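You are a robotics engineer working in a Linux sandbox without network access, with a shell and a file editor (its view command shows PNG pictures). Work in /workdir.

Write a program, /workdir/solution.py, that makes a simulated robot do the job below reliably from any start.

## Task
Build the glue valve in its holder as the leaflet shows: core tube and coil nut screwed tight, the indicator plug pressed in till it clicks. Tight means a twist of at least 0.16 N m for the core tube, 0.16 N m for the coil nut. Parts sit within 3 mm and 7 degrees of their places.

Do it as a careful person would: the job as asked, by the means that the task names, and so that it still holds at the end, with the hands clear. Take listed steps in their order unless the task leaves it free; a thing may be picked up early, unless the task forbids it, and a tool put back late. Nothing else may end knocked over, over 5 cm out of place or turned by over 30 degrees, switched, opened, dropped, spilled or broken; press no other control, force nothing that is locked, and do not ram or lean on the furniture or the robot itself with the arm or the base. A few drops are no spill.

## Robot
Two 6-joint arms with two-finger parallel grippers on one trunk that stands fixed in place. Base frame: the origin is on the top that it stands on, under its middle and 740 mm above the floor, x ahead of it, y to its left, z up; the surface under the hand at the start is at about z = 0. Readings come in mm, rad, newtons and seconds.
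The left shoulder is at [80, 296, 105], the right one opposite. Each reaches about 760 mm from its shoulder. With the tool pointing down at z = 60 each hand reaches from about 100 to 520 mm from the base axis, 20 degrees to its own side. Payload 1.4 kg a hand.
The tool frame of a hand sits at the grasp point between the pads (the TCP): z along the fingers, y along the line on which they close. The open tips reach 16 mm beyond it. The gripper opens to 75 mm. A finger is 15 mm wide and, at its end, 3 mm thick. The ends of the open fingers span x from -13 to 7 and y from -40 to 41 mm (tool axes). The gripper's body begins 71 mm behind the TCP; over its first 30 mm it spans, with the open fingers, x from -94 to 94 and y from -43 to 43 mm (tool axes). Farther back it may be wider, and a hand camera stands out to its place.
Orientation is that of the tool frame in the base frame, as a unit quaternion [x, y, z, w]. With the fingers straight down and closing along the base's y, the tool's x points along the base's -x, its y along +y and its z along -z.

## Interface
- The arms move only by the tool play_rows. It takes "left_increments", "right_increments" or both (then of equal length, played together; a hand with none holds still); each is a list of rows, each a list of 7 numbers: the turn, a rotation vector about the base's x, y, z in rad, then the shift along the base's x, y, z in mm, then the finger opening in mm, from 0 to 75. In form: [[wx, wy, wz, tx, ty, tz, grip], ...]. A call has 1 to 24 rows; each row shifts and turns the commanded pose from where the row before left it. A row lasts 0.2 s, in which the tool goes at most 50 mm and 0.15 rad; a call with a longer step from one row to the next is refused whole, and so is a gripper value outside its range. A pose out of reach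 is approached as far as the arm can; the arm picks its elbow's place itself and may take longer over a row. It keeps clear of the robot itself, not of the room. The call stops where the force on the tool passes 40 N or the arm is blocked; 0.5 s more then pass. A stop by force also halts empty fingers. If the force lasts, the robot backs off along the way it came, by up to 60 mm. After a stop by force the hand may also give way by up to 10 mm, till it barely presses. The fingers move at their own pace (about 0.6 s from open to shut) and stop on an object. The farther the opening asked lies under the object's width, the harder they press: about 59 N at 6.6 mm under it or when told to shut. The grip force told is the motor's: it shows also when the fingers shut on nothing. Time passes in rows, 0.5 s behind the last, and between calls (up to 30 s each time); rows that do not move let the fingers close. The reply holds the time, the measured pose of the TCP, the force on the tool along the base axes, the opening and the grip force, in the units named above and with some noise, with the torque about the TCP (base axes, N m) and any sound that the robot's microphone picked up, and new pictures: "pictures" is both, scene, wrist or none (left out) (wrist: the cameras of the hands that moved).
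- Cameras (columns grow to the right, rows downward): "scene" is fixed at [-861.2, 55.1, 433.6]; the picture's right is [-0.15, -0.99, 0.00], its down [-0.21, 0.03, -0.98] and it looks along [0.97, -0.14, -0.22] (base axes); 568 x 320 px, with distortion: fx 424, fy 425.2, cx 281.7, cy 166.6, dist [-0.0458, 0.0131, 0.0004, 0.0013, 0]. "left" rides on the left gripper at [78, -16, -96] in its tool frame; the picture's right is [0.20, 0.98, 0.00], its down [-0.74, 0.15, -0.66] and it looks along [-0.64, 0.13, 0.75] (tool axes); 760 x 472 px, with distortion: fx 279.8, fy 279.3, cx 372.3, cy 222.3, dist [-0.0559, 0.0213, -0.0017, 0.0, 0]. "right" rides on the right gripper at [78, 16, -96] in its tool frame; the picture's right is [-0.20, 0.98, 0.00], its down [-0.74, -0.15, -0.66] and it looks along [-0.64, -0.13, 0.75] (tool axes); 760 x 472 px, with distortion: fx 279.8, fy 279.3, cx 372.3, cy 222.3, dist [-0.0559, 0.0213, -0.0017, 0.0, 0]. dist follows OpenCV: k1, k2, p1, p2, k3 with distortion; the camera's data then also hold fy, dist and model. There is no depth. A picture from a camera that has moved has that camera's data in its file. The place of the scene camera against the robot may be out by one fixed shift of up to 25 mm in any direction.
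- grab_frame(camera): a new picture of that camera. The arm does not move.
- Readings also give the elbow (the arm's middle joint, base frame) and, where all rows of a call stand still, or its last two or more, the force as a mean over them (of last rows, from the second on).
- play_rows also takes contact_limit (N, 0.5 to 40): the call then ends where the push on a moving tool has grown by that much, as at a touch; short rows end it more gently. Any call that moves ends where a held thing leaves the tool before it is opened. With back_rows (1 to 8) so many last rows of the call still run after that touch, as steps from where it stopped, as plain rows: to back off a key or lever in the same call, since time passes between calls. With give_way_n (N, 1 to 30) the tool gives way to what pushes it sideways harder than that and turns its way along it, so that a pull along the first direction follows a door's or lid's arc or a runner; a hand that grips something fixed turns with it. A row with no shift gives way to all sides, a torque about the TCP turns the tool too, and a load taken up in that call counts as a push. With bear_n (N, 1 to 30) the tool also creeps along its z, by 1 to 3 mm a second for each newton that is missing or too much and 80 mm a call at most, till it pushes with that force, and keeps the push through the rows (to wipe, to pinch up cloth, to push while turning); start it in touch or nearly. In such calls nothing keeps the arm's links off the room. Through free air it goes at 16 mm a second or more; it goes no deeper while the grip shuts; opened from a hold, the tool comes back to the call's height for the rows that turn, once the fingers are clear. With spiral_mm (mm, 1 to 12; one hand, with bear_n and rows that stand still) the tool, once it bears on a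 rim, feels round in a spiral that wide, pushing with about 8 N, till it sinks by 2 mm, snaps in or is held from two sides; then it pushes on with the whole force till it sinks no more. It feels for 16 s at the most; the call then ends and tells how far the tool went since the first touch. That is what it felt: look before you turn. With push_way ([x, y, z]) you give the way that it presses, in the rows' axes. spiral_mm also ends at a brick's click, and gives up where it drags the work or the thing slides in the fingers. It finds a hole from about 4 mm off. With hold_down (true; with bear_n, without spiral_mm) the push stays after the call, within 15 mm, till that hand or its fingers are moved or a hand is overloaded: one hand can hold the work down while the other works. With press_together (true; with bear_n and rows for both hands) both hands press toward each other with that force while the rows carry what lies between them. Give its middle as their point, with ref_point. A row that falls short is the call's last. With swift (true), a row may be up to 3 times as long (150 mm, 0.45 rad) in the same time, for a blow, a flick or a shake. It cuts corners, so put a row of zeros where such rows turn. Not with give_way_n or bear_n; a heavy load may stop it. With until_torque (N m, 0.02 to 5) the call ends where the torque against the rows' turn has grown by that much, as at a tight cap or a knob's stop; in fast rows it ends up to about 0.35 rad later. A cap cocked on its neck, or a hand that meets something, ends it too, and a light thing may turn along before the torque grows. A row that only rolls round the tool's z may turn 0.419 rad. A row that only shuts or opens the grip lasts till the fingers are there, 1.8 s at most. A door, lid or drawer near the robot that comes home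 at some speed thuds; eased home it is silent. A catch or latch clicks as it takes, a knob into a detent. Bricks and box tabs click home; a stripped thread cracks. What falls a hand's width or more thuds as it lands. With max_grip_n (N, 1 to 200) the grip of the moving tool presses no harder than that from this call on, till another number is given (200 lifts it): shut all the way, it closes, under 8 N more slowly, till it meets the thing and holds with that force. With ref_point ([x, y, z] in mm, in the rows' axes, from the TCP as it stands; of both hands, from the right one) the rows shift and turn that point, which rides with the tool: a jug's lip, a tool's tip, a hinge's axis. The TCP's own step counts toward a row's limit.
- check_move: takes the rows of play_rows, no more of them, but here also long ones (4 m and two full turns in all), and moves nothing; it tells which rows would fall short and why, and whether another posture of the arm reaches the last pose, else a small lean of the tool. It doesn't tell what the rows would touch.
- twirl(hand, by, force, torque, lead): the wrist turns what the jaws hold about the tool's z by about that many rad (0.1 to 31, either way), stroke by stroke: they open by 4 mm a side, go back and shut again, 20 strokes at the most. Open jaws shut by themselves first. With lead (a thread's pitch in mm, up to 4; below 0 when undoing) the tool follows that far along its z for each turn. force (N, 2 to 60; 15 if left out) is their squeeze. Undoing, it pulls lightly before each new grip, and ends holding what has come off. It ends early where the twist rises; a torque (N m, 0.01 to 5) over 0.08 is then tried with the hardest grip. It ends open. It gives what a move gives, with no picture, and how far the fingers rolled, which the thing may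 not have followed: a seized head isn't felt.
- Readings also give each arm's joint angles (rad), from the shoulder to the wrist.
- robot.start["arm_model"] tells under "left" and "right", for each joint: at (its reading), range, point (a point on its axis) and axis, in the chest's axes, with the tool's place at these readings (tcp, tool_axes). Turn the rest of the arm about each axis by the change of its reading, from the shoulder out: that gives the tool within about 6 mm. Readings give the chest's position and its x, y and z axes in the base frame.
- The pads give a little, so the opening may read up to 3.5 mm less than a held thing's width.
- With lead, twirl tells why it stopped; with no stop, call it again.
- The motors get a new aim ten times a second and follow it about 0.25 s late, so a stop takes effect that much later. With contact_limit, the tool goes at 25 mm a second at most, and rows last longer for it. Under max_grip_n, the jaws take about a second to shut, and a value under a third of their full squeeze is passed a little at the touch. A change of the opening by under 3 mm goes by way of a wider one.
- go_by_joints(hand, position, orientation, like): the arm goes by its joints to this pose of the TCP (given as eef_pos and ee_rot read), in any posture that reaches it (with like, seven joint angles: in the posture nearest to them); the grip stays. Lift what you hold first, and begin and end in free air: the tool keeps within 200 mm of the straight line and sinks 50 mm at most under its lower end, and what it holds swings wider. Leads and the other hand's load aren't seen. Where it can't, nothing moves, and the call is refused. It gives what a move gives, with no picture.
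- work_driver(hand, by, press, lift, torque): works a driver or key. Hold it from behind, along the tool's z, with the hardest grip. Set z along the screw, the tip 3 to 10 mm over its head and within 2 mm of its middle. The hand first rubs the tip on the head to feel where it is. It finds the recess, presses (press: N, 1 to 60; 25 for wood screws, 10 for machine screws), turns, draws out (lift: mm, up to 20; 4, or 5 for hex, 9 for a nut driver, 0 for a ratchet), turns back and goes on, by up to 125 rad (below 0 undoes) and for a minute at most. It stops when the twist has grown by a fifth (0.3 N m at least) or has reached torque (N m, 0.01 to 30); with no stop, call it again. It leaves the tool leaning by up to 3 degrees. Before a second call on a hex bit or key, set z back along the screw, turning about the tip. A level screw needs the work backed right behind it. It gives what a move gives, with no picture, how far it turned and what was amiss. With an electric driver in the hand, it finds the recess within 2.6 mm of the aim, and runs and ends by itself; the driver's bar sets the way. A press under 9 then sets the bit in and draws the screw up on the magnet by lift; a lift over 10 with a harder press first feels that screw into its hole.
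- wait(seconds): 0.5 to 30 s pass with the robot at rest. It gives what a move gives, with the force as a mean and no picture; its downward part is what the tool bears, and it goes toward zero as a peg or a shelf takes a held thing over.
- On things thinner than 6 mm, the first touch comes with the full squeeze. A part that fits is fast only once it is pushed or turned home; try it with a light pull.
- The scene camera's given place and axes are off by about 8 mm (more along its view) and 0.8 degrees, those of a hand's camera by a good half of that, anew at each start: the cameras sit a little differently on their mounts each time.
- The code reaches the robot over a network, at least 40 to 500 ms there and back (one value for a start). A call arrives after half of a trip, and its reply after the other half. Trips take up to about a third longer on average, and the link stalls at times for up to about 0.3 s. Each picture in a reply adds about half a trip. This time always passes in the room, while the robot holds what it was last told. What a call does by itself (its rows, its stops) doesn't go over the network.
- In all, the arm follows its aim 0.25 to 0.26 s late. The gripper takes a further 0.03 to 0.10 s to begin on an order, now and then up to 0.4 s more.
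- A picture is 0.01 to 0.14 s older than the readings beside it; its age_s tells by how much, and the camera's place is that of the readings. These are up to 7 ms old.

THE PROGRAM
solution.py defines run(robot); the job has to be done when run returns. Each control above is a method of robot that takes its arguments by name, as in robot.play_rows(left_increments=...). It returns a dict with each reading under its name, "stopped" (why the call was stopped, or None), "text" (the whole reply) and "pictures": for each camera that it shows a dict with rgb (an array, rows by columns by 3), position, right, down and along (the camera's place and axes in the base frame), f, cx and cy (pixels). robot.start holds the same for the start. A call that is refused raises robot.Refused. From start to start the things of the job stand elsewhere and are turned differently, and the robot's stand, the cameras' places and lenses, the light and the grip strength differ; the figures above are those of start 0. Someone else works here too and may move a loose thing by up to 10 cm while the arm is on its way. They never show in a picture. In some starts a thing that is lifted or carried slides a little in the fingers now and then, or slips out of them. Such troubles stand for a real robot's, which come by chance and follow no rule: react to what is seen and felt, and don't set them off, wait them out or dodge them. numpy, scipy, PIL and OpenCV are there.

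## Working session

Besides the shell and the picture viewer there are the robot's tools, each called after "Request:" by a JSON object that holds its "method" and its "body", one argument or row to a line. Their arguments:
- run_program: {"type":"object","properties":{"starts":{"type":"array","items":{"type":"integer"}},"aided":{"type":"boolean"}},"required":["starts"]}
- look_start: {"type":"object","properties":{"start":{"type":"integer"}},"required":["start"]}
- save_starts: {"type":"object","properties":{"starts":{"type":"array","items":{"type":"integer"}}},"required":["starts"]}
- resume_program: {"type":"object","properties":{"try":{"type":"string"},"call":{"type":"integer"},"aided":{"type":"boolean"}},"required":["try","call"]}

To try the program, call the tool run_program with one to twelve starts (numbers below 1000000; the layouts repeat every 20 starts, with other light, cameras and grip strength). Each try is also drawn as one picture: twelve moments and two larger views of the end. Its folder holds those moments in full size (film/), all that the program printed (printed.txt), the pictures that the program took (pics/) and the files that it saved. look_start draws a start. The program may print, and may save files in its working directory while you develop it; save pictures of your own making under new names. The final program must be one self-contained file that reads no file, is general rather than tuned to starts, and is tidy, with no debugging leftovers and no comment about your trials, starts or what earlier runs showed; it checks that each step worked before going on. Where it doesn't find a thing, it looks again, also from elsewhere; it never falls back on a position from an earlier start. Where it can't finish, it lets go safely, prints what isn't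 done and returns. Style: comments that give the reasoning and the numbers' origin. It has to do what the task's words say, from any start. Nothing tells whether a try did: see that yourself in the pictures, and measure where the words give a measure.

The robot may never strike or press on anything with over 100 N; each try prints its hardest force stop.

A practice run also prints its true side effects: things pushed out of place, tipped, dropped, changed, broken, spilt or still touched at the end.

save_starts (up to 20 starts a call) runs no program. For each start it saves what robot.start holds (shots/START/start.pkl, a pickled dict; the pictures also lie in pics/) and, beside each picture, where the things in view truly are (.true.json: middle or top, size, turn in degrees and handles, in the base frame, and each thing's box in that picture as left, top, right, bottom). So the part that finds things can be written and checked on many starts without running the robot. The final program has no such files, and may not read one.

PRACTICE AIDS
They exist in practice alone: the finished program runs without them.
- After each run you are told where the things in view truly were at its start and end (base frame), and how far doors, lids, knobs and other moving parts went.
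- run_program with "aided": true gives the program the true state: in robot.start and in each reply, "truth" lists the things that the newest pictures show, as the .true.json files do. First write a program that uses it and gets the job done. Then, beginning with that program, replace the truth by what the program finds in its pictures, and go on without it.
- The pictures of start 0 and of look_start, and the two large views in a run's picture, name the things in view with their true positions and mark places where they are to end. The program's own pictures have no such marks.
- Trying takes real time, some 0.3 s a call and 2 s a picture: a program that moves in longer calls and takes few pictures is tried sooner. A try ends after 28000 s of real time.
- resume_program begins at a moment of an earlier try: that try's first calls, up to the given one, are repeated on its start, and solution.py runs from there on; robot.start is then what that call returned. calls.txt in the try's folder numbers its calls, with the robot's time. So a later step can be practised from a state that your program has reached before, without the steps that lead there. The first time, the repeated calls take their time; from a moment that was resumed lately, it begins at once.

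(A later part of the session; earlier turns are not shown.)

```bash
cd /workdir; cat src/m_build.py src/n_task.py
```

```text
# ---------------------------------------------------------------- putting parts into the valve

# Where a part is tried in turn (mm): a miss is mostly the picture's, and under a millimetre.
OFFSETS = [0 * X, 0 * X, .8 * X, -.8 * X, .8 * Y, -.8 * Y, *1.1 * np.array([X + Y, -X - Y, X - Y, Y - X])]
SPECK = np.mgrid[-3:4, -3:4, 0:1].T.reshape(-1, 3)      # points of a level square, 6 mm wide
TIGHT = .16         # N m, as the task says
# Height of the pads and width of the knurled ring, and the twist to aim for. The nut's twist goes
# through the tube: were it the greater, the tube would turn on and take the coil along.
THREADED = {'tube': (10.5, 30, .45), 'nut': (11, 26.2, .25)}


class Builder(Hands):
    """Leading parts in, screwing, pressing, and seeing how they sit."""

    def __init__(self, robot):
        super().__init__(robot)
        self.fixed = set()          # parts that are on their thread or have clicked: pulling them would lift the valve

    def depth(self, name):
        return depth_of(self.world, name)

    def yaw(self, name):
        return heading(self.world.at(name)[:, 0]) - heading(place_of(self.world, name, 0)[:, 0])

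    def is_in(self, name, depth=None, degrees=12):
        """Whether a part stands in the valve deep enough, upright and turned as the leaflet shows."""
        T, step = self.world.at(name), STEPS[name]
        turned = min(abs((self.yaw(name) - yaw + 180) % 360 - 180) for yaw in step.yaws) if step.yaws else 0
        return (norm((T - place_of(self.world, name, 0))[:2, 3]) < 3 and self.depth(name) > (depth or step.enough)
                and angle_between(T[:3, 2], Z) < 6 + 6 * (name == 'spring') and turned < degrees)

    def goal(self, name, depth, yaw):
        """The tool's pose that has the held part at this depth."""
        return place_of(self.world, name, depth, yaw) @ inv(self.world.belief.value[name])

    def doubt(self, name):
        """How well it is known (mm) where a part's nose is, sideways from its mate."""
        (T, G), (mate, H) = self.world.frame(name), self.world.frame(STEPS[name].mate)
        nose = apply(T, STEPS[name].nose * Z)
        return np.sqrt(self.world.belief.cov((carry(nose - T[:3, 3]) @ G - carry(nose - mate[:3, 3]) @ H)[:2]).trace())

    def witnesses(self, arm, name):
        """The arms whose cameras see a held part and its mate; the free one goes to look from the side."""
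        world, step, other = self.world, STEPS[name], self.world.other(arm)
        points = np.vstack([apply(world.at(thing), part_points(thing)[:, :3]) for thing in (name, step.mate)])
        points = points[norm(points - apply(world.at(step.mate), step.mouth)) < 45]
        view = self.viewpoint(other, points, (200, 240, 290, 340), points.mean(0) - arm.camera_frame()[0][:3, 3])
        with contextlib.suppress(Trouble):
            if view is not None:
                self.travel(other, view)
                self.look(other)
                return [arm, other]
        return [arm]

    def hover(self, arm, name, place, eyes, ease=1):
        """Hold the part so that 3 mm of the shoulder's swing alone bring the tool to place()."""
        nose = apply(self.world.belief.value[name], STEPS[name].nose * Z)
        over = lambda: arm.tool(self.raised(arm, arm.angles(place()), 3.))
        if arm.T[2, 3] - over()[2, 3] > 9:
            self.settle(arm, pose((arm.T[2, 3] - place()[2, 3]) * Z) @ place(), nose, 1, 1.5, 3)
            self.line(arm, pose(3 * Z) @ over(), 4)
        for _ in range(3):
            self.realign(arm)
            self.settle(arm, over(), nose, .35 * ease, 1.2, 1.2)
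            for eye in eyes:
                self.look(eye)
            if self.settle(arm, over(), nose, .5 * ease, 1.5, 1.5, tries=0):
                break

    def offer(self, arm, name, place, eyes):
        """Line a part up and lower it. Aimed 8 mm deep, it presses on a rim with a few newtons."""
        self.hover(arm, name, place, eyes)
        self.sink(arm, (arm.T - place())[2, 3] + 8)

    def stir(self, arm, place):
        """On its needle the spring flops up to 3 mm aside, and the tube may land on it. Led round twice
        in a circle that wide, it drags the spring to the end of its play and then slips over it."""
        share = np.linspace(0, 1, 25)
        circle = turn(Z, 900 * share)[:, :3, 0] * np.minimum(3, 24 * np.minimum(share, 1 - share))[:, None]
        self.follow(arm, arm.angles(pose(circle - 7 * Z) @ place))

    def offer_corner(self, arm, attempt, eyes):
        """The body fits its pocket to about 0.3 mm and a degree, which is closer than a picture tells.

        Tilted by 5 degrees both ways it dips one corner in by 3 mm. It is slid against the two walls
        there and turned to and fro till it drops. The corners away from the inlet come first.
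        """
        def tilted(corner, depth, slide):
            T = place_of(self.world, 'body', depth) @ pose(slide * corner) @ turn(np.cross(Z, corner), 5)
            return T @ inv(self.world.belief.value['body'])

        slack = lambda corner: min(arm.links.slack(arm.angles(tilted(corner, -6, -2))), 4)
        corners = sorted((-X - Y, -X + Y, X - Y, X + Y), key=slack, reverse=True)
        corner = corners[attempt % max(sum(slack(corner) > 1 for corner in corners), 1)]
        self.line(arm, tilted(corner, -7, -2), 4)
        self.hover(arm, 'body', lambda: tilted(corner, -3, -2), eyes, 2)
        dip = self.raised(arm, arm.q, -np.linspace(0, -1 - self.depth('body'), 5)[1:])
        slide = arm.angles(np.array([tilted(corner, -1 + k / 6, k - 2) for k in range(1, 7)]))
        press = self.raised(arm, slide[-1], -np.arange(1., 9))
        sweep = press[-1] + np.outer(3.5 * np.sin(np.arange(1, 21) * np.pi / 10), [0, 0, 0, 0, 0, DEG])
        self.follow(arm, np.vstack([dip, slide, press, sweep]))

    def insert(self, name, arm):
        """Carry the held part over the valve and lead it in."""
        world, step = self.world, STEPS[name]
        yaw = Planner(world, name, spent=2.5).best_yaw(arm)
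        if yaw is None:
            raise Trouble('the %s does not sit in the fingers as planned' % name)
        self.travel(arm, arm.angles(self.above(arm, self.goal(name, step.clear, yaw), 6)))
        world.may_have_turned(name, 3)
        self.expect(arm, name, .3)
        eyes = [arm]
        for gate, past in step.gates:
            for k, aside in enumerate(OFFSETS):
                if len(eyes) == 1 and (k == 1 or not k and self.doubt(name) > .6):
                    eyes = self.witnesses(arm, name)
                if name == 'body':
                    self.offer_corner(arm, k, eyes)
                else:
                    self.offer(arm, name, lambda: pose(aside) @ self.goal(name, gate, yaw), eyes)
                if gate < 0 and self.depth(name) < past:
                    self.stir(arm, self.goal(name, gate, yaw))
                self.look(arm)
                # A nozzle that is held low stops on the fingertips at once; its shank is in, so it is let go.
                if self.depth(name) > past or name == 'nozzle' and k > 2:
                    break
                self.sink(arm, gate - (7 if name == 'body' else 4) - self.depth(name))
            else:
                raise Trouble('the %s does not go in' % name)
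        if self.depth(name) < step.lead - 1 or name == 'body':
            self.line(arm, self.goal(name, step.lead + 1, yaw), 3)
            self.look(arm)

    def press(self, name, arm):
        """Push with growing force till the snap is heard; from 16 N on the valve would tip in its holder.

        A plug that sits askew in the fingers does not snap. Let go, it rights itself in the socket.
        """
        for _ in range(3):
            for force in (4, 5, 7, 9, 11):
                if not self.snapped:
                    self.play(arm, [arm.aim] * 8, bear_n=force, push_way=[0, 0, -1])
            self.realign(arm)
            if self.snapped:
                return self.fixed.add(name)
            self.world.attach(name, None)
            self.fingers(arm, arm.opening + 8)
            self.fingers(arm, 0, STEPS[name].squeeze)
            self.world.grasped(name, arm)
            self.world.belief.loosen(name, self.world.slip(name))
            self.look(arm)
        raise Trouble('it does not click')

    def sight_socket(self):
        """See anew how the coil is turned. Its socket is black on black, and shows to a degree only from above."""
        self.world.may_have_turned('coil', 4)
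        self.lookout(apply(self.world.at('coil'), MODELS['coil'][-1].corners), steep=True)

    def straighten(self):
        """Turn the coil on its tube till it points as the leaflet shows, before the nut clamps it."""
        world, name = self.world, 'coil'
        self.sight_socket()
        for _ in range(3):
            if self.is_in(name, degrees=3):
                return
            planner = Planner(world, name)
            move = planner.cheapest(planner.where_it_is())
            self.seize(name, move)
            try:
                if not self.is_in(name):
                    self.line(move.arm, self.goal(name, self.depth(name), 180), 4)
                for _ in range(2):
                    self.settle(move.arm, self.goal(name, self.depth(name), 180), PAD, 1, 1, 1.5, tries=6)
                    self.look(move.arm)
            finally:
                self.let_go(move.arm, name)
            world.may_have_turned(name, 2)
            self.look(move.arm)

    def shows_in_valve(self, name, shot, yaw):
        """Look for a part at all depths of its way in, and set it down at the one that fits best."""
        world, step, fits = self.world, STEPS[name], []
        mate, G = world.frame(step.mate)
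        play, wobble = {'needle': (.4, 2), 'spring': (1, 3)}.get(name, (.4, 1))

        def expect(depth):
            T = place_of(world, name, depth, yaw)
            world.set_down(name, T, spread((play, play, 1.2), (wobble, wobble, 3)), carry(T[:3, 3] - mate[:3, 3]) @ G)

        deepest = 8 if name == 'nozzle' else step.seat          # from 13 mm on, the collar hides the nozzle
        for depth in np.arange(deepest, max(deepest - 28, -3), -2.5):
            expect(depth)
            fit = world.fit(shot, name)
            fits.append((fit.quality * (fit.count >= 20) - fit.surprise / 30, depth, fit))
        merit, depth, fit = max(fits, key=lambda one: one[0])
        expect(depth)
        if name == 'nozzle':
            merit *= np.mean(label_at(shot.paints, shot.pixels(apply(fit.T, SPECK + 32 * Z)[None])) == BRASS) > .6
        if merit > .3:
            world.absorb(shot, name, fit)
        return merit > .3

    def nozzle_is_down(self):
        """The empty bore is blue: log(blue / red) is 1.4 or more over the wood's. With brass in it, under 0.6."""
        bore = apply(self.world.at('body'), SPECK + 28 * Z)
        if not (shot := self.lookout(bore)):
            return False
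        pixels = shot.pixels(apply(self.world.at('body'), SPECK + 31 * Z)[None])
        red, blue, _ = np.median(sample(tints(shot.rgb), pixels)[0], axis=0) - shot.arm.wood
        if blue - red < .9:
            self.world.set_down('nozzle', place_of(self.world, 'nozzle', STEPS['nozzle'].seat), spread(.5, 1))
        return blue - red < .9

    def inspect(self, name, shot=None):
        """Whether a part that left the hand is in the valve: by the picture at hand, else by new ones.

        The picture at hand is from above and tells the depth poorly, so it can only confirm.
        """
        last, place = self.world.lost[name], place_of(self.world, name, STEPS[name].lead)
        points = apply(place, part_points(name)[:, :3])
        points, yaw = points[points[:, 2] >= np.median(points[:, 2])], heading(last[:, 0]) - heading(place[:, 0])
        for k in range(bool(not shot), 2 if name == 'nozzle' else 3):
            if k:
                shot = self.lookout(points, points.mean(0) - shot.eye if shot else X + Y)
            if shot and self.shows_in_valve(name, shot, yaw) and (k or self.is_in(name)):
                return True
            self.world.set_down(name, last, spread(1, 1))
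            self.world.lose(name)
        return name == 'nozzle' and self.nozzle_is_down()

    def twist(self, arm, name, again=False):
        """The torque against a clockwise turn about a part's axis, with the joints' friction in it."""
        if again:
            self.play(arm, [arm.aim])
        lever = (arm.T[:3, 3] - self.world.at(name)[:3, 3]) / 1000
        return (self.reply[arm.name + '_moment'] + np.cross(lever, self.reply[arm.name + '_force']))[2]

    def stroke(self, arm, name, poses):
        """Turn the hand through these poses, and tell the twist after every third (18 degrees)."""
        for k in range(1, len(poses) - 2, 3):
            self.follow(arm, arm.angles(poses[k:k + 3]))
            yield self.twist(arm, name)

    def screw(self, name, height, width, aim):
        """Turn a part down its thread, stroke by stroke, till it is tight.

        The joints' friction shows in the twist, so each reading is taken against those of the
        earlier strokes at the same angle, the first of them made with open fingers. They scatter by
        0.03 N m, so a high one is read three times. It is also tight if the pads slip above the limit.
        """
        world = self.world
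        arm, tools = Planner(world, name).strokes(height, width)
        axis = inv(world.at('holder')) @ place_of(world, name, 0)
        poses = lambda up: world.at('holder') @ axis @ pose((up - self.depth(name)) * Z) @ tools
        tight = lambda: twists[-1] > aim or min(twists[-2:]) > 2 * TIGHT or min(twists[-5:]) > TIGHT + .02
        self.make_way(arm)
        self.fingers(arm, width + 16)
        self.reach(arm, lambda: poses(0)[0], lambda _: self.look(arm))
        free, twists = [list(self.stroke(arm, name, poses(-1)))], [0]
        while not tight():
            if len(twists) > 200:                   # ten turns; either thread has less than seven
                raise Trouble('it does not get tight')
            self.follow(arm, arm.angles(poses(1)[::-1]))
            self.realign(arm)
            self.look(arm)
            self.settle(arm, poses(0)[0], PAD, .8, 1.5, 1.5)
            self.fingers(arm, 0, 45)
            if abs(arm.opening - width) > 4:
                raise Trouble('the fingers do not find it')
            self.fixed.add(name)
            readings = []
            for reading, usual in zip(self.stroke(arm, name, poses(-1)), np.median(free, axis=0)):
                readings.append(reading)
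                if reading - usual > TIGHT:
                    reading = np.mean([reading] + [self.twist(arm, name, again=True) for _ in range(2)])
                twists.append(reading - usual)
                if tight():
                    break
            free.append(readings)
            self.play(arm, [arm.q])
            self.fingers(arm, width + 16)
            world.belief.value[name] = pose(-len(readings) / 20 * Z) @ world.at(name)      # about 1 mm a turn
            world.belief.loosen(name, spread((.1, .1, .5), .3))
        print('The %s is tight: %.2f N m.' % (name, max(twists[-5:])))
        self.lift(arm, 30)
        self.look(arm)


# ---------------------------------------------------------------- the job

class Job(Builder):
    """The whole job, and what to do when a step fails."""

    def survey(self):
        """Look round with both hands; find the holder, which also tells the arms' errors, and then the rest."""
        world = self.world
        for arm in world.arms.values():
            arm.home = self.stance(arm, 0, 180, 160, 3)
            self.park(arm)
        for arm in world.arms.values():
            pictures = []
            for inward, far in (0, 0), (30, 0), (60, 0), (60, 1), (30, 1), (0, 1):
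                self.travel(arm, self.stance(arm, inward, *((250, 235, 22) if far else (190, 165, 3))))
                pictures.append(self.picture(arm))
                world.shots.append(Shot(pictures[-1], arm))
            world.learn_camera(arm, pictures)
            self.park(arm)
        self.find('holder', np.array([350, 0]), 450, world.shots)
        world.set_down('leaflet', find_leaflet(world), spread(1, 1))
        for name in LOOSE:
            world.lost[name] = world.at('holder') @ pose(-100 * Y)
            sighting = (finder := Finder(world, name, world.shots, world.at('holder')[:2, 3], 450)).best()
            if sighting and sighting.views > 1 and sighting.usual:
                finder.accept(sighting)
        for arm in world.arms.values():
            self.choose_home(arm)
        for name in list(world.lost):
            with contextlib.suppress(Trouble):
                in_rack = name in IN_RACK and 'rack' in world.carrier
                self.find(name, world.at('rack' if in_rack else 'holder')[:2, 3], 150 if in_rack else 450, world.shots)
        world.map_clutter()

    def catch_up(self, name):
        """Find again whatever has been moved or has fallen, first within 150 mm of where it was.

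        The part in work may have landed in the valve. Other things can wait till their turn.
        """
        world = self.world
        if name in IN_RACK and not at_valve(world, name):
            world.lose('rack')
        for thing in filter(world.lost.__contains__, LOOSE):
            with contextlib.suppress(Trouble):
                if not (thing == name and at_valve(world, name) and self.inspect(name)):
                    self.find(thing, world.lost[thing][:2, 3], 150, self.recent, 10)
        if name in world.lost:
            self.find(name, world.at('holder')[:2, 3], 450, self.recent, 24)

    def bring(self, name, failed):
        """Take a part and put it into the valve, or down where it can be taken better."""
        if name == 'plug':                          # the nut may have taken the coil along
            self.sight_socket()
        move = Planner(self.world, name).plan(failed)
        failed.append(move)
        self.snapped = False
        self.take(name, move)
        if move.spot is not None:
            self.put_down(name, move.arm, move.spot)
            failed.clear()
            return
        self.insert(name, move.arm)
        if name == 'plug':
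            self.press(name, move.arm)
        self.let_go(move.arm, name)
        self.world.lose(name)
        if not self.inspect(name, self.look(move.arm)):
            raise Trouble('the %s did not stay in the valve' % name)

    def recover(self):
        """Bring the hands up and empty after a trouble, with a held part left on the bench."""
        for arm in sorted(self.world.arms.values(), key=lambda arm: arm.T[2, 3]):
            if self.held_by(arm) == 'plug' and self.snapped:
                self.fixed.add('plug')
                self.let_go(arm, 'plug')
            held = self.held_by(arm)
            if not held and arm.grip < 5:
                self.fingers(arm, arm.opening + 12)
            gap, height = self.room(arm, arm.q[None])[0]
            if held or height < (130 if gap < 15 else 60):
                with contextlib.suppress(Trouble):
                    self.lift(arm, 25)
            held = self.held_by(arm)
            if held:
                self.look(arm)
                self.put_down(held, arm, Planner(self.world, held).spot_for(arm))

    def assemble(self, name):
        """Work on a part till it sits in the valve, and tight if it has a thread."""
        world, step, failed, trouble, searches = self.world, STEPS[name], [], None, 0
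        for _ in range(12):
            for built in PARTS[:PARTS.index(name)]:     # the valve has play in its holder
                world.belief.loosen(built, spread(.15, .15))
            try:
                if trouble or name in world.lost:
                    self.recover()
                    world.lose(name)
                    self.catch_up(name)
                    trouble = None
                if name in THREADED and (name in self.fixed or self.is_in(name)):
                    if name == 'nut' and name not in self.fixed:
                        self.straighten()
                    self.screw(name, *THREADED[name])
                    if self.depth(name) > step.seat - 2.5:
                        return
                    raise Trouble('it is tight before it is down')
                if name in self.fixed or name != 'plug' and self.is_in(name):
                    return
                self.bring(name, failed)
            except self.setbacks as error:
                print(trouble := '%s: %s' % (name, error))
                if (searches := searches + isinstance(error, NotFound)) == 3:
                    break
        raise Trouble('the %s is not in place' % name)

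    def check(self):
        """Look at the finished valve from two sides."""
        world, outer, seen = self.world, ('body', 'coil', 'nut', 'plug'), set()
        for name in outer:
            world.belief.loosen(name, spread(1, 2))
        points = np.vstack([apply(world.at(name), part_points(name)[::4, :3]) for name in outer])
        for across in world.at('holder')[:3, :2].T:
            shot = self.lookout(points, across)
            seen |= {name for name, fit in shot.seen.items() if fit.quality > .3} if shot else set()
        amiss = [name for name in outer if name not in seen or not self.is_in(name, STEPS[name].seat - 2.5, 7)]
        print('Not seen in place at the end: %s.' % ', '.join(amiss) if amiss else 'The valve is built.')


def run(robot):
    job, to_do = Job(robot), list(PARTS)
    try:
        job.survey()
        while to_do:
            job.assemble(to_do[0])
            to_do.pop(0)
        job.check()
    except job.setbacks as trouble:
        print('Not done: %s (%s)' % (', '.join(to_do), trouble))
    with contextlib.suppress(*job.setbacks):
        job.recover()
        for arm in job.world.arms.values():
            job.make_way(arm)
```

```bash
cd /workdir; cat src/a_head.py src/j_motion.py src/i_room.py
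```

```text
"""Build the glue valve in its holder with two soft arms and their hand cameras.

The arms' readings are degrees off and their joints stick, while the fits have less than a
millimetre of play. So nothing is done by dead reckoning:

1. Both hand cameras look round. Models of the holder and the parts are found by their paints
   and laid on the pictures' edges.
2. One Kalman filter holds the poses of all things and the errors of arms and cameras. Each
   picture corrects it, so a held part is always aimed against what it goes into.
3. The parts go in as the leaflet orders: body, nozzle, needle, spring, core tube (screwed),
   coil, nut (screwed), plug (pressed). One that can't go in as it lies is first put down anew.
4. Each step is checked by eye, twist or ear. After a trouble the hands are emptied, what has
   moved or fallen is looked for again, and the step is planned afresh.

Units are mm, rad and N; a pose is a 4 x 4 matrix; a small change of a pose is a
shift of its origin followed by a rotation vector (six numbers).
"""
import collections
import contextlib
import functools
import itertools

import cv2
import numpy as np
from scipy.spatial import ConvexHull

HANDS = ('right', 'left')
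DEG = np.pi / 180
X, Y, Z = np.eye(3)


class Trouble(Exception):
    """A step did not work out; the text says what was seen or felt."""


class NotFound(Trouble):
    """A whole search has not shown a thing."""


# ---------------------------------------------------------------- poses

def skew(v):
    return np.cross(np.eye(3), np.asarray(v, float)[..., None, :])


def rot(v):
    """Rotation matrix of a rotation vector, or of a stack of them."""
    K = skew(v)
    a = np.linalg.norm(v, axis=-1)[..., None, None]
    return np.eye(3) + np.sinc(a / np.pi) * K + np.sinc(a / 2 / np.pi) ** 2 / 2 * K @ K


def rotvec(T):
    return cv2.Rodrigues(np.ascontiguousarray(T[:3, :3]))[0].ravel()


def pose(p=(0, 0, 0), R=np.eye(3)):
    T = np.zeros(np.broadcast_shapes(np.shape(p)[:-1], R.shape[:-2]) + (4, 4))
    T[..., :3, :3], T[..., :3, 3], T[..., 3, 3] = R, p, 1
    return T


def turn(axis, degrees):
    return pose(R=rot(np.multiply.outer(np.radians(degrees), axis)))


def inv(T):
    return np.linalg.inv(T)


def apply(T, points):
    return np.asarray(points, float) @ T[:3, :3].T + T[:3, 3]


def norm(v):
    return np.linalg.norm(v, axis=-1)


def unit(v):
    return v / np.maximum(norm(v), 1e-12)[..., None]


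def nudge(T, change):
    return pose(T[:3, 3] + change[:3], rot(change[3:]) @ T[:3, :3])


def change_to(T, start):
    """The change that nudges `start` to T."""
    return np.r_[T[:3, 3] - start[:3, 3], rotvec(T[:3, :3] @ start[:3, :3].T)]


def carry(lever):
    """Maps the change of a pose to that of a point fixed to it, `lever` away."""
    M = np.eye(6)
    M[:3, 3:] = -skew(lever)
    return M


def twice(T):
    """Turns both halves of a change by the rotation of T."""
    return np.kron(np.eye(2), T[:3, :3])


def spread(mm, degrees):
    """Covariance of a pose from standard deviations (one number or three each)."""
    return np.diag(np.r_[np.ones(3) * mm, np.ones(3) * degrees * DEG] ** 2)


def heading(v):
    return np.degrees(np.arctan2(v[1], v[0]))


def angle_between(u, v):
    return np.degrees(np.arccos(np.clip(unit(u) @ unit(v), -1, 1)))


# ---------------------------------------------------------------- moving

# Friction keeps each joint behind its aim: degrees going up and going down, and degrees more for
# each N m that it carries. Measured at the ends of slow moves.
LAG = np.array([[.3, .4, .85, .75, .8, .7], [.3, .45, 1.15, .55, .8, .9]]) * DEG
LAG_BY_LOAD = np.array([[0, .065, 0, 0, 0, 0], [0, .12, 0, .7, 0, 0]]) * DEG
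LEVER = np.array([380, 380, 300, 240, 170, 90.])     # about how many mm of the hand a rad of each joint moves


class Rig:
    """The robot's controls, for arms that stick and trail."""

    def __init__(self, robot):
        self.robot, self.reply, self.world = robot, robot.start, World(robot.start)
        self.snapped = False                        # whether the plug's catch has been heard
        self.recent = []                            # the newest picture
        # What a step may end with; the last two are a fit or a pose that has no solution.
        self.setbacks = Trouble, robot.Refused, ValueError, cv2.error
        for arm in self.world.arms.values():
            arm.aim, arm.home, arm.grip = arm.q, arm.q, 75.
            arm.kick = np.zeros((2, 6))             # what a pulse needs beyond the lag to start a joint

    def call(self, control, **arguments):
        self.reply = getattr(self.robot, control)(**arguments)
        for arm in self.world.arms.values():
            arm.read(self.reply)
        self.snapped |= any(sound in self.reply['text'].partition('heard')[2][:40] for sound in ('snap', 'click'))

    def play(self, arm, aims, **options):
        """Give the motors these aims, one a row."""
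        path = [arm.aim]
        for aim in np.clip(aims, *(arm.links.range + [.006, -.006]).T):
            change = change_to(*arm.links.tool(np.array([aim, path[-1]])))
            n = int(max(norm(change[:3]) / 45, norm(change[3:]) / .14)) + 1     # the limits of a row
            path += list(np.linspace(path[-1], aim, n + 1)[1:])
        poses = arm.links.tool(np.array(path))
        rows = [[*map(float, np.roll(change_to(b, a), 3)), float(arm.grip)] for a, b in zip(poses, poses[1:])]
        for first in range(0, len(rows), 24):
            self.call('play_rows', **{arm.name + '_increments': rows[first:first + 24]}, **options)
            stopped = self.reply['stopped'] or 'short by' in self.reply['text'] and 'it fell short of its aim'
            if (held := self.held_by(arm)) and arm.opening < 3:
                self.world.lose(held)
                stopped = 'the %s slipped out' % held
            if stopped:
                self.realign(arm)
                raise Trouble('the %s arm stopped: %s' % (arm.name, stopped))
        arm.aim = path[-1]

    def realign(self, arm):
        """Give the present pose as the aim.

        Rows count from the last aim, and their sum drifts from it by 0.01 degrees a call; after
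        a stop it is not known at all.
        """
        arm.aim = arm.q
        with contextlib.suppress(self.robot.Refused):
            self.call('go_by_joints', hand=arm.name, position=list(self.reply[arm.name + '_eef_pos']),
                      orientation=list(self.reply[arm.name + '_ee_rot']),
                      like=list(self.reply[arm.name + '_joint angles']))

    @staticmethod
    def lag(arm, q, way):
        return np.where(way > 0, *LAG + LAG_BY_LOAD * abs(arm.links.weight(q)))

    def follow(self, arm, path):
        """Lead the joints through these postures, each aim ahead by the joint's lag."""
        if arm.links.slack(path).min() < min(arm.links.slack(arm.q), 0) - 2:
            raise Trouble('a move leaves the reach of the %s arm' % arm.name)
        path = np.vstack([arm.q, path])
        aims, way, mark = [], np.zeros(6), path[0]
        for q in path[1:]:
            clear = abs(q - mark) > .1 * DEG
            way, mark = np.where(clear, np.sign(q - mark), way), np.where(clear, q, mark)
            aims.append(q + way * self.lag(arm, q, way))
        # Aims are sent as poses, so one that the arm would take in another posture goes without its lead.
        unique = lambda aim: abs(arm.links.angles(arm.links.tool(aim)) - aim).max() < .01
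        aims = [aim if unique(aim) else q for aim, q in zip(aims, path[1:])]
        self.play(arm, aims + aims[-1:])

    def pulse(self, arm, wanted):
        """Move joints by fractions of a degree.

        A joint that is pulled steadily breaks loose with a jump of 0.3 degrees. A short pull
        that is taken back moves it by about 0.7 of what lies beyond a threshold; the
        thresholds are learnt from what each pulse did.
        """
        before, way = arm.q, np.sign(wanted)
        side = (way < 0).astype(int), np.arange(6)
        beyond = np.minimum(abs(wanted) / .7, abs(wanted) + .15 * DEG)
        size = 1.05 * self.lag(arm, before, way) + arm.kick[side] + beyond
        self.play(arm, [before + way * size] * 2 + [before + wanted])
        done = (arm.q - before) * way
        short = abs(wanted) - done + np.where(done < .04 * DEG, .06 * DEG, 0)
        lesson = abs(way) * np.clip(.8 * short, -.25 * DEG, .25 * DEG)
        arm.kick[side] = np.clip(arm.kick[side] + lesson, -.5 * DEG, .7 * DEG)

    def settle(self, arm, goal, point=None, mm=.3, degrees=.6, height=.8, tries=12):
        """Bring the tool to a pose. `point` (tool frame) is what has to be right to `mm` sideways."""
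        point = pose(np.zeros(3) if point is None else point)
        scale = 1 / np.r_[mm, mm, height, np.full(3, degrees * DEG)]
        subsets = np.array(list(itertools.product((0, 1), repeat=6)))
        for k in range(tries + 1):
            T = arm.T
            miss = change_to(goal @ point, T @ point) * scale
            if max(norm(miss[:2]), abs(miss[2]), norm(miss[3:])) < 1:
                return True
            if k == tries:
                return False
            if not np.isfinite(goal).all() or norm(miss[3:]) * degrees > 14:
                raise Trouble('the %s hand would have to swing too far so close to things' % arm.name)
            # Each joint that moves adds an error of its own (0.06 degrees at best), so move as few as will do.
            J = scale[:, None] * (carry(T[:3, :3] @ point[:3, 3]) @ arm.links.jacobian(arm.q))
            A = J * subsets[:, None, :]
            steps = np.linalg.solve(A.transpose(0, 2, 1) @ A + np.eye(6), (miss @ A)[..., None])[..., 0]
            scatter = norm(J.T) * .055 * DEG * subsets
            self.pulse(arm, steps[(norm(miss - steps @ J.T) ** 2 + norm(scatter) ** 2).argmin()])

    def line(self, arm, goal, step=8.):
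        """Go straight to a pose, `step` mm a row."""
        T = arm.T
        change = change_to(goal, T)
        n = int(max(norm(change[:3]) / step, norm(change[3:]) * 200 / step)) + 1
        self.follow(arm, arm.angles(np.array([nudge(T, change * k / n) for k in range(1, n + 1)])))

    def held_by(self, arm):
        return next((name for name, carrier in self.world.carrier.items() if carrier is arm), None)

    def room(self, arm, q):
        """For postures: the distance from all known things, and the height above the bench.

        More than 550 mm to the side the bench is not surveyed, and counts as 70 mm higher.
        """
        held = self.held_by(arm)
        balls = hand_balls(arm.opening)
        if held:
            balls = np.vstack([balls, moved_balls(self.world.belief.value[held], part_points(held))])
        balls = np.concatenate([moved_balls(arm.tool(q), balls), link_balls(arm, q)[:, 3:]], 1)
        other = self.world.other(arm)
        gap = np.minimum(gap_to(self.world.placed(but=[held]), balls), gap_to_arm(other, other.q, balls))
        return np.c_[gap, height_of(balls - (abs(balls[..., 1:2]) > 550) * [0, 0, 70, 0])]

    def route(self, arm, goal):
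        """Postures from here to `goal` that keep 20 mm from things and 75 mm above the bench.

        The height clears any loose part, wherever someone may have put it. Both margins
        shrink toward the ends. Detours lift the hand by leaning the shoulder back.
        """
        ends = np.array([arm.q, goal])
        at_ends, chance = self.room(arm, ends), self.world.chance
        lifts = [(a, b) for a in (0, 8, 16, 28) for b in (0, 8, 16, 28)]
        detours = [ends - np.outer(lift, [0, DEG, 0, 0, 0, 0]) for lift in sorted(lifts, key=sum)]
        detours += [ends + chance.normal([0, -.4, 0, 0, 0, 0], [.2, .5, .3, .4, .2, .5], (2, 6)) * k / 150
                    for k in range(20, 220)]
        for share, via in itertools.product((1, .6), detours):      # failing all else, closer to things
            corners = [ends[0], *via, ends[1]]
            path = np.vstack([np.linspace(a, b, int(norm((b - a) * LEVER) / 12) + 2)[1:]
                              for a, b in zip(corners, corners[1:])])
            if arm.links.slack(via).min() < min(2, arm.links.slack(ends).min()):
                continue
            from_ends = norm(arm.tool(path)[:, None, :3, 3] - arm.tool(ends)[:, :3, 3])
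            needed = np.minimum([20, 75], (at_ends - 1 + from_ends[..., None] * [.1, .4]).min(1))
            if (self.room(arm, path) > np.minimum(needed, needed * [share, 1])).all():
                return corners
        raise Trouble('no free way for the %s arm' % arm.name)

    def travel(self, arm, goal):
        """Go to a posture through free air, slowly near both ends."""
        corners = np.array(self.route(arm, goal))
        arm.kick *= .6
        marks = np.r_[0, np.cumsum(norm(np.diff(corners, axis=0) * LEVER) + 1e-6)]
        steps, s = list(marks[1:]), 0
        while (s := s + min(42, 8 + .6 * s, 4 + .4 * (marks[-1] - s))) < marks[-1] - 3:
            if abs(marks - s).min() > 4:
                steps.append(s)
        steps = np.unique(np.round(steps, 3))
        self.follow(arm, np.array([np.interp(steps, marks, joint) for joint in corners.T]).T)
        self.realign(arm)

    def fingers(self, arm, opening, force=200):
        arm.grip = opening
        self.play(arm, [arm.aim], max_grip_n=force)

    def picture(self, arm):
        self.play(arm, [arm.aim], pictures='wrist')
        return self.reply['pictures'][arm.name]

    def look(self, arm):
        """Take a picture and correct the poses of all that it shows."""
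        shot = Shot(self.picture(arm), arm)
        self.world.track(shot)
        self.recent = [shot]
        return shot


# ---------------------------------------------------------------- room to move

def finger_balls():
    """Balls (x, y from the pad, z, radius) that fill a finger's wedge.

    Its edge on the camera's side is straight. The far one slants by 45 degrees, and flares at the
    root to the 94 mm that are given for the gripper's body.
    """
    balls = []
    for z in (14.5, 11, 7, 2, -4, -11, -20, -30, -41, -53):
        far = np.interp(-z, [-14, 8, 41, 53], [-2.7, -24, -60, -94])
        thick = np.interp(-z, [-16, 8, 58], [3.2, 6.2, 26])
        r = thick / 2
        balls += [(x, r, z, r) for x in np.linspace(7.3 - r, far + r, int(np.clip((7.3 - far) / thick + .5, 3, 5)))]
    return np.array(balls)


FINGER = finger_balls()
PALM = np.array([(x, y, -75, 14) for x in (-82, -44, -6) for y in (-45, -22, 0, 22, 45)]     # the rail
                + [(-44, 0, -112, 42), (-44, 0, -160, 42)]                                   # the motors
                + [(30, 0, -105, 24), (78, 16, -98, 22), (78, -16, -98, 22)])                # either camera
HAND = np.vstack([FINGER, FINGER * [1, -1, 1, 1], PALM])
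FINGERTIP = HAND[:, 2] > -25


def hand_balls(opening):
    """The hand's balls for an opening, or for a stack of them."""
    outward = np.outer(np.repeat([1, -1, 0], [len(FINGER), len(FINGER), len(PALM)]), [0, .5, 0, 0])
    return HAND + np.multiply.outer(opening, outward)


@functools.lru_cache
def part_points(name):
    """Points on a part's edges, as balls of no size."""
    eye = np.array([300, 200, 400.])
    points = np.vstack([solid.edges(side * eye, 7)[0] for solid in MODELS[name] for side in (1, -1)])
    points = points[np.unique(np.round(points / 5), axis=0, return_index=True)[1]]
    return np.c_[points, np.zeros(len(points))]


def moved_balls(T, balls):
    centres = balls[..., :3] @ np.swapaxes(T[..., :3, :3], -1, -2) + T[..., None, :3, 3]
    return np.concatenate([centres, np.broadcast_to(balls[..., 3:], centres.shape[:-1] + (1,))], -1)


def link_balls(arm, q):
    """Balls along the upper arm and the forearm (up to 80 mm thick), the wrist and the motor that juts from it."""
    _, joints, axes = arm.links.chain(q)
    share = np.linspace(0, 1, 6)[:, None]
    links = [joints[..., k, None, :] * (1 - share) + joints[..., k + 1, None, :] * share for k in (1, 2)]
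    centres = np.concatenate(links + [joints[..., 4:5, :] - [[0], [60]] * axes[..., 4:5, :]], -2)
    return np.concatenate([centres, np.full(centres.shape[:-1] + (1,), 45.)], -1)


def gap_to_arm(arm, q, balls):
    """From an arm in a posture, less 60 mm: at up to that distance the robot's own guard stops the arms."""
    hand = moved_balls(arm.tool(q), np.vstack([hand_balls(75)[::8], PALM[::2], PALM[-5:]]))
    theirs, radii = np.vstack([hand, link_balls(arm, q)]), balls[0, :, 3]
    mine = balls[:, (radii > 20) | (np.arange(len(radii)) % 4 == 0), None]      # of the small ones, some will do
    return (norm(mine[..., :3] - theirs[:, :3]) - mine[..., 3] - theirs[:, 3]).min((-1, -2)) - 60


def gap_to(placed, balls, far=40.):
    """Least distance, up to `far`, of each set of balls (n, m, 4) from (model, pose) pairs."""
    flat = balls.reshape(-1, 4)
    gap = np.full(len(flat), far)
    for model, T in placed:
        local, corners = apply(inv(T), flat[:, :3]), corners_of(model)
        outside = np.maximum(corners.min(0) - local, local - corners.max(0)).max(1)
        near = np.flatnonzero(outside - flat[:, 3] < gap)
        for solid in model if len(near) else ():
            gap[near] = np.minimum(gap[near], solid.distance(local[near]) - flat[near, 3])
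    return gap.reshape(balls.shape[:-1]).min(-1)


def height_of(balls):
    return (balls[..., 2] - balls[..., 3]).min(-1)
```

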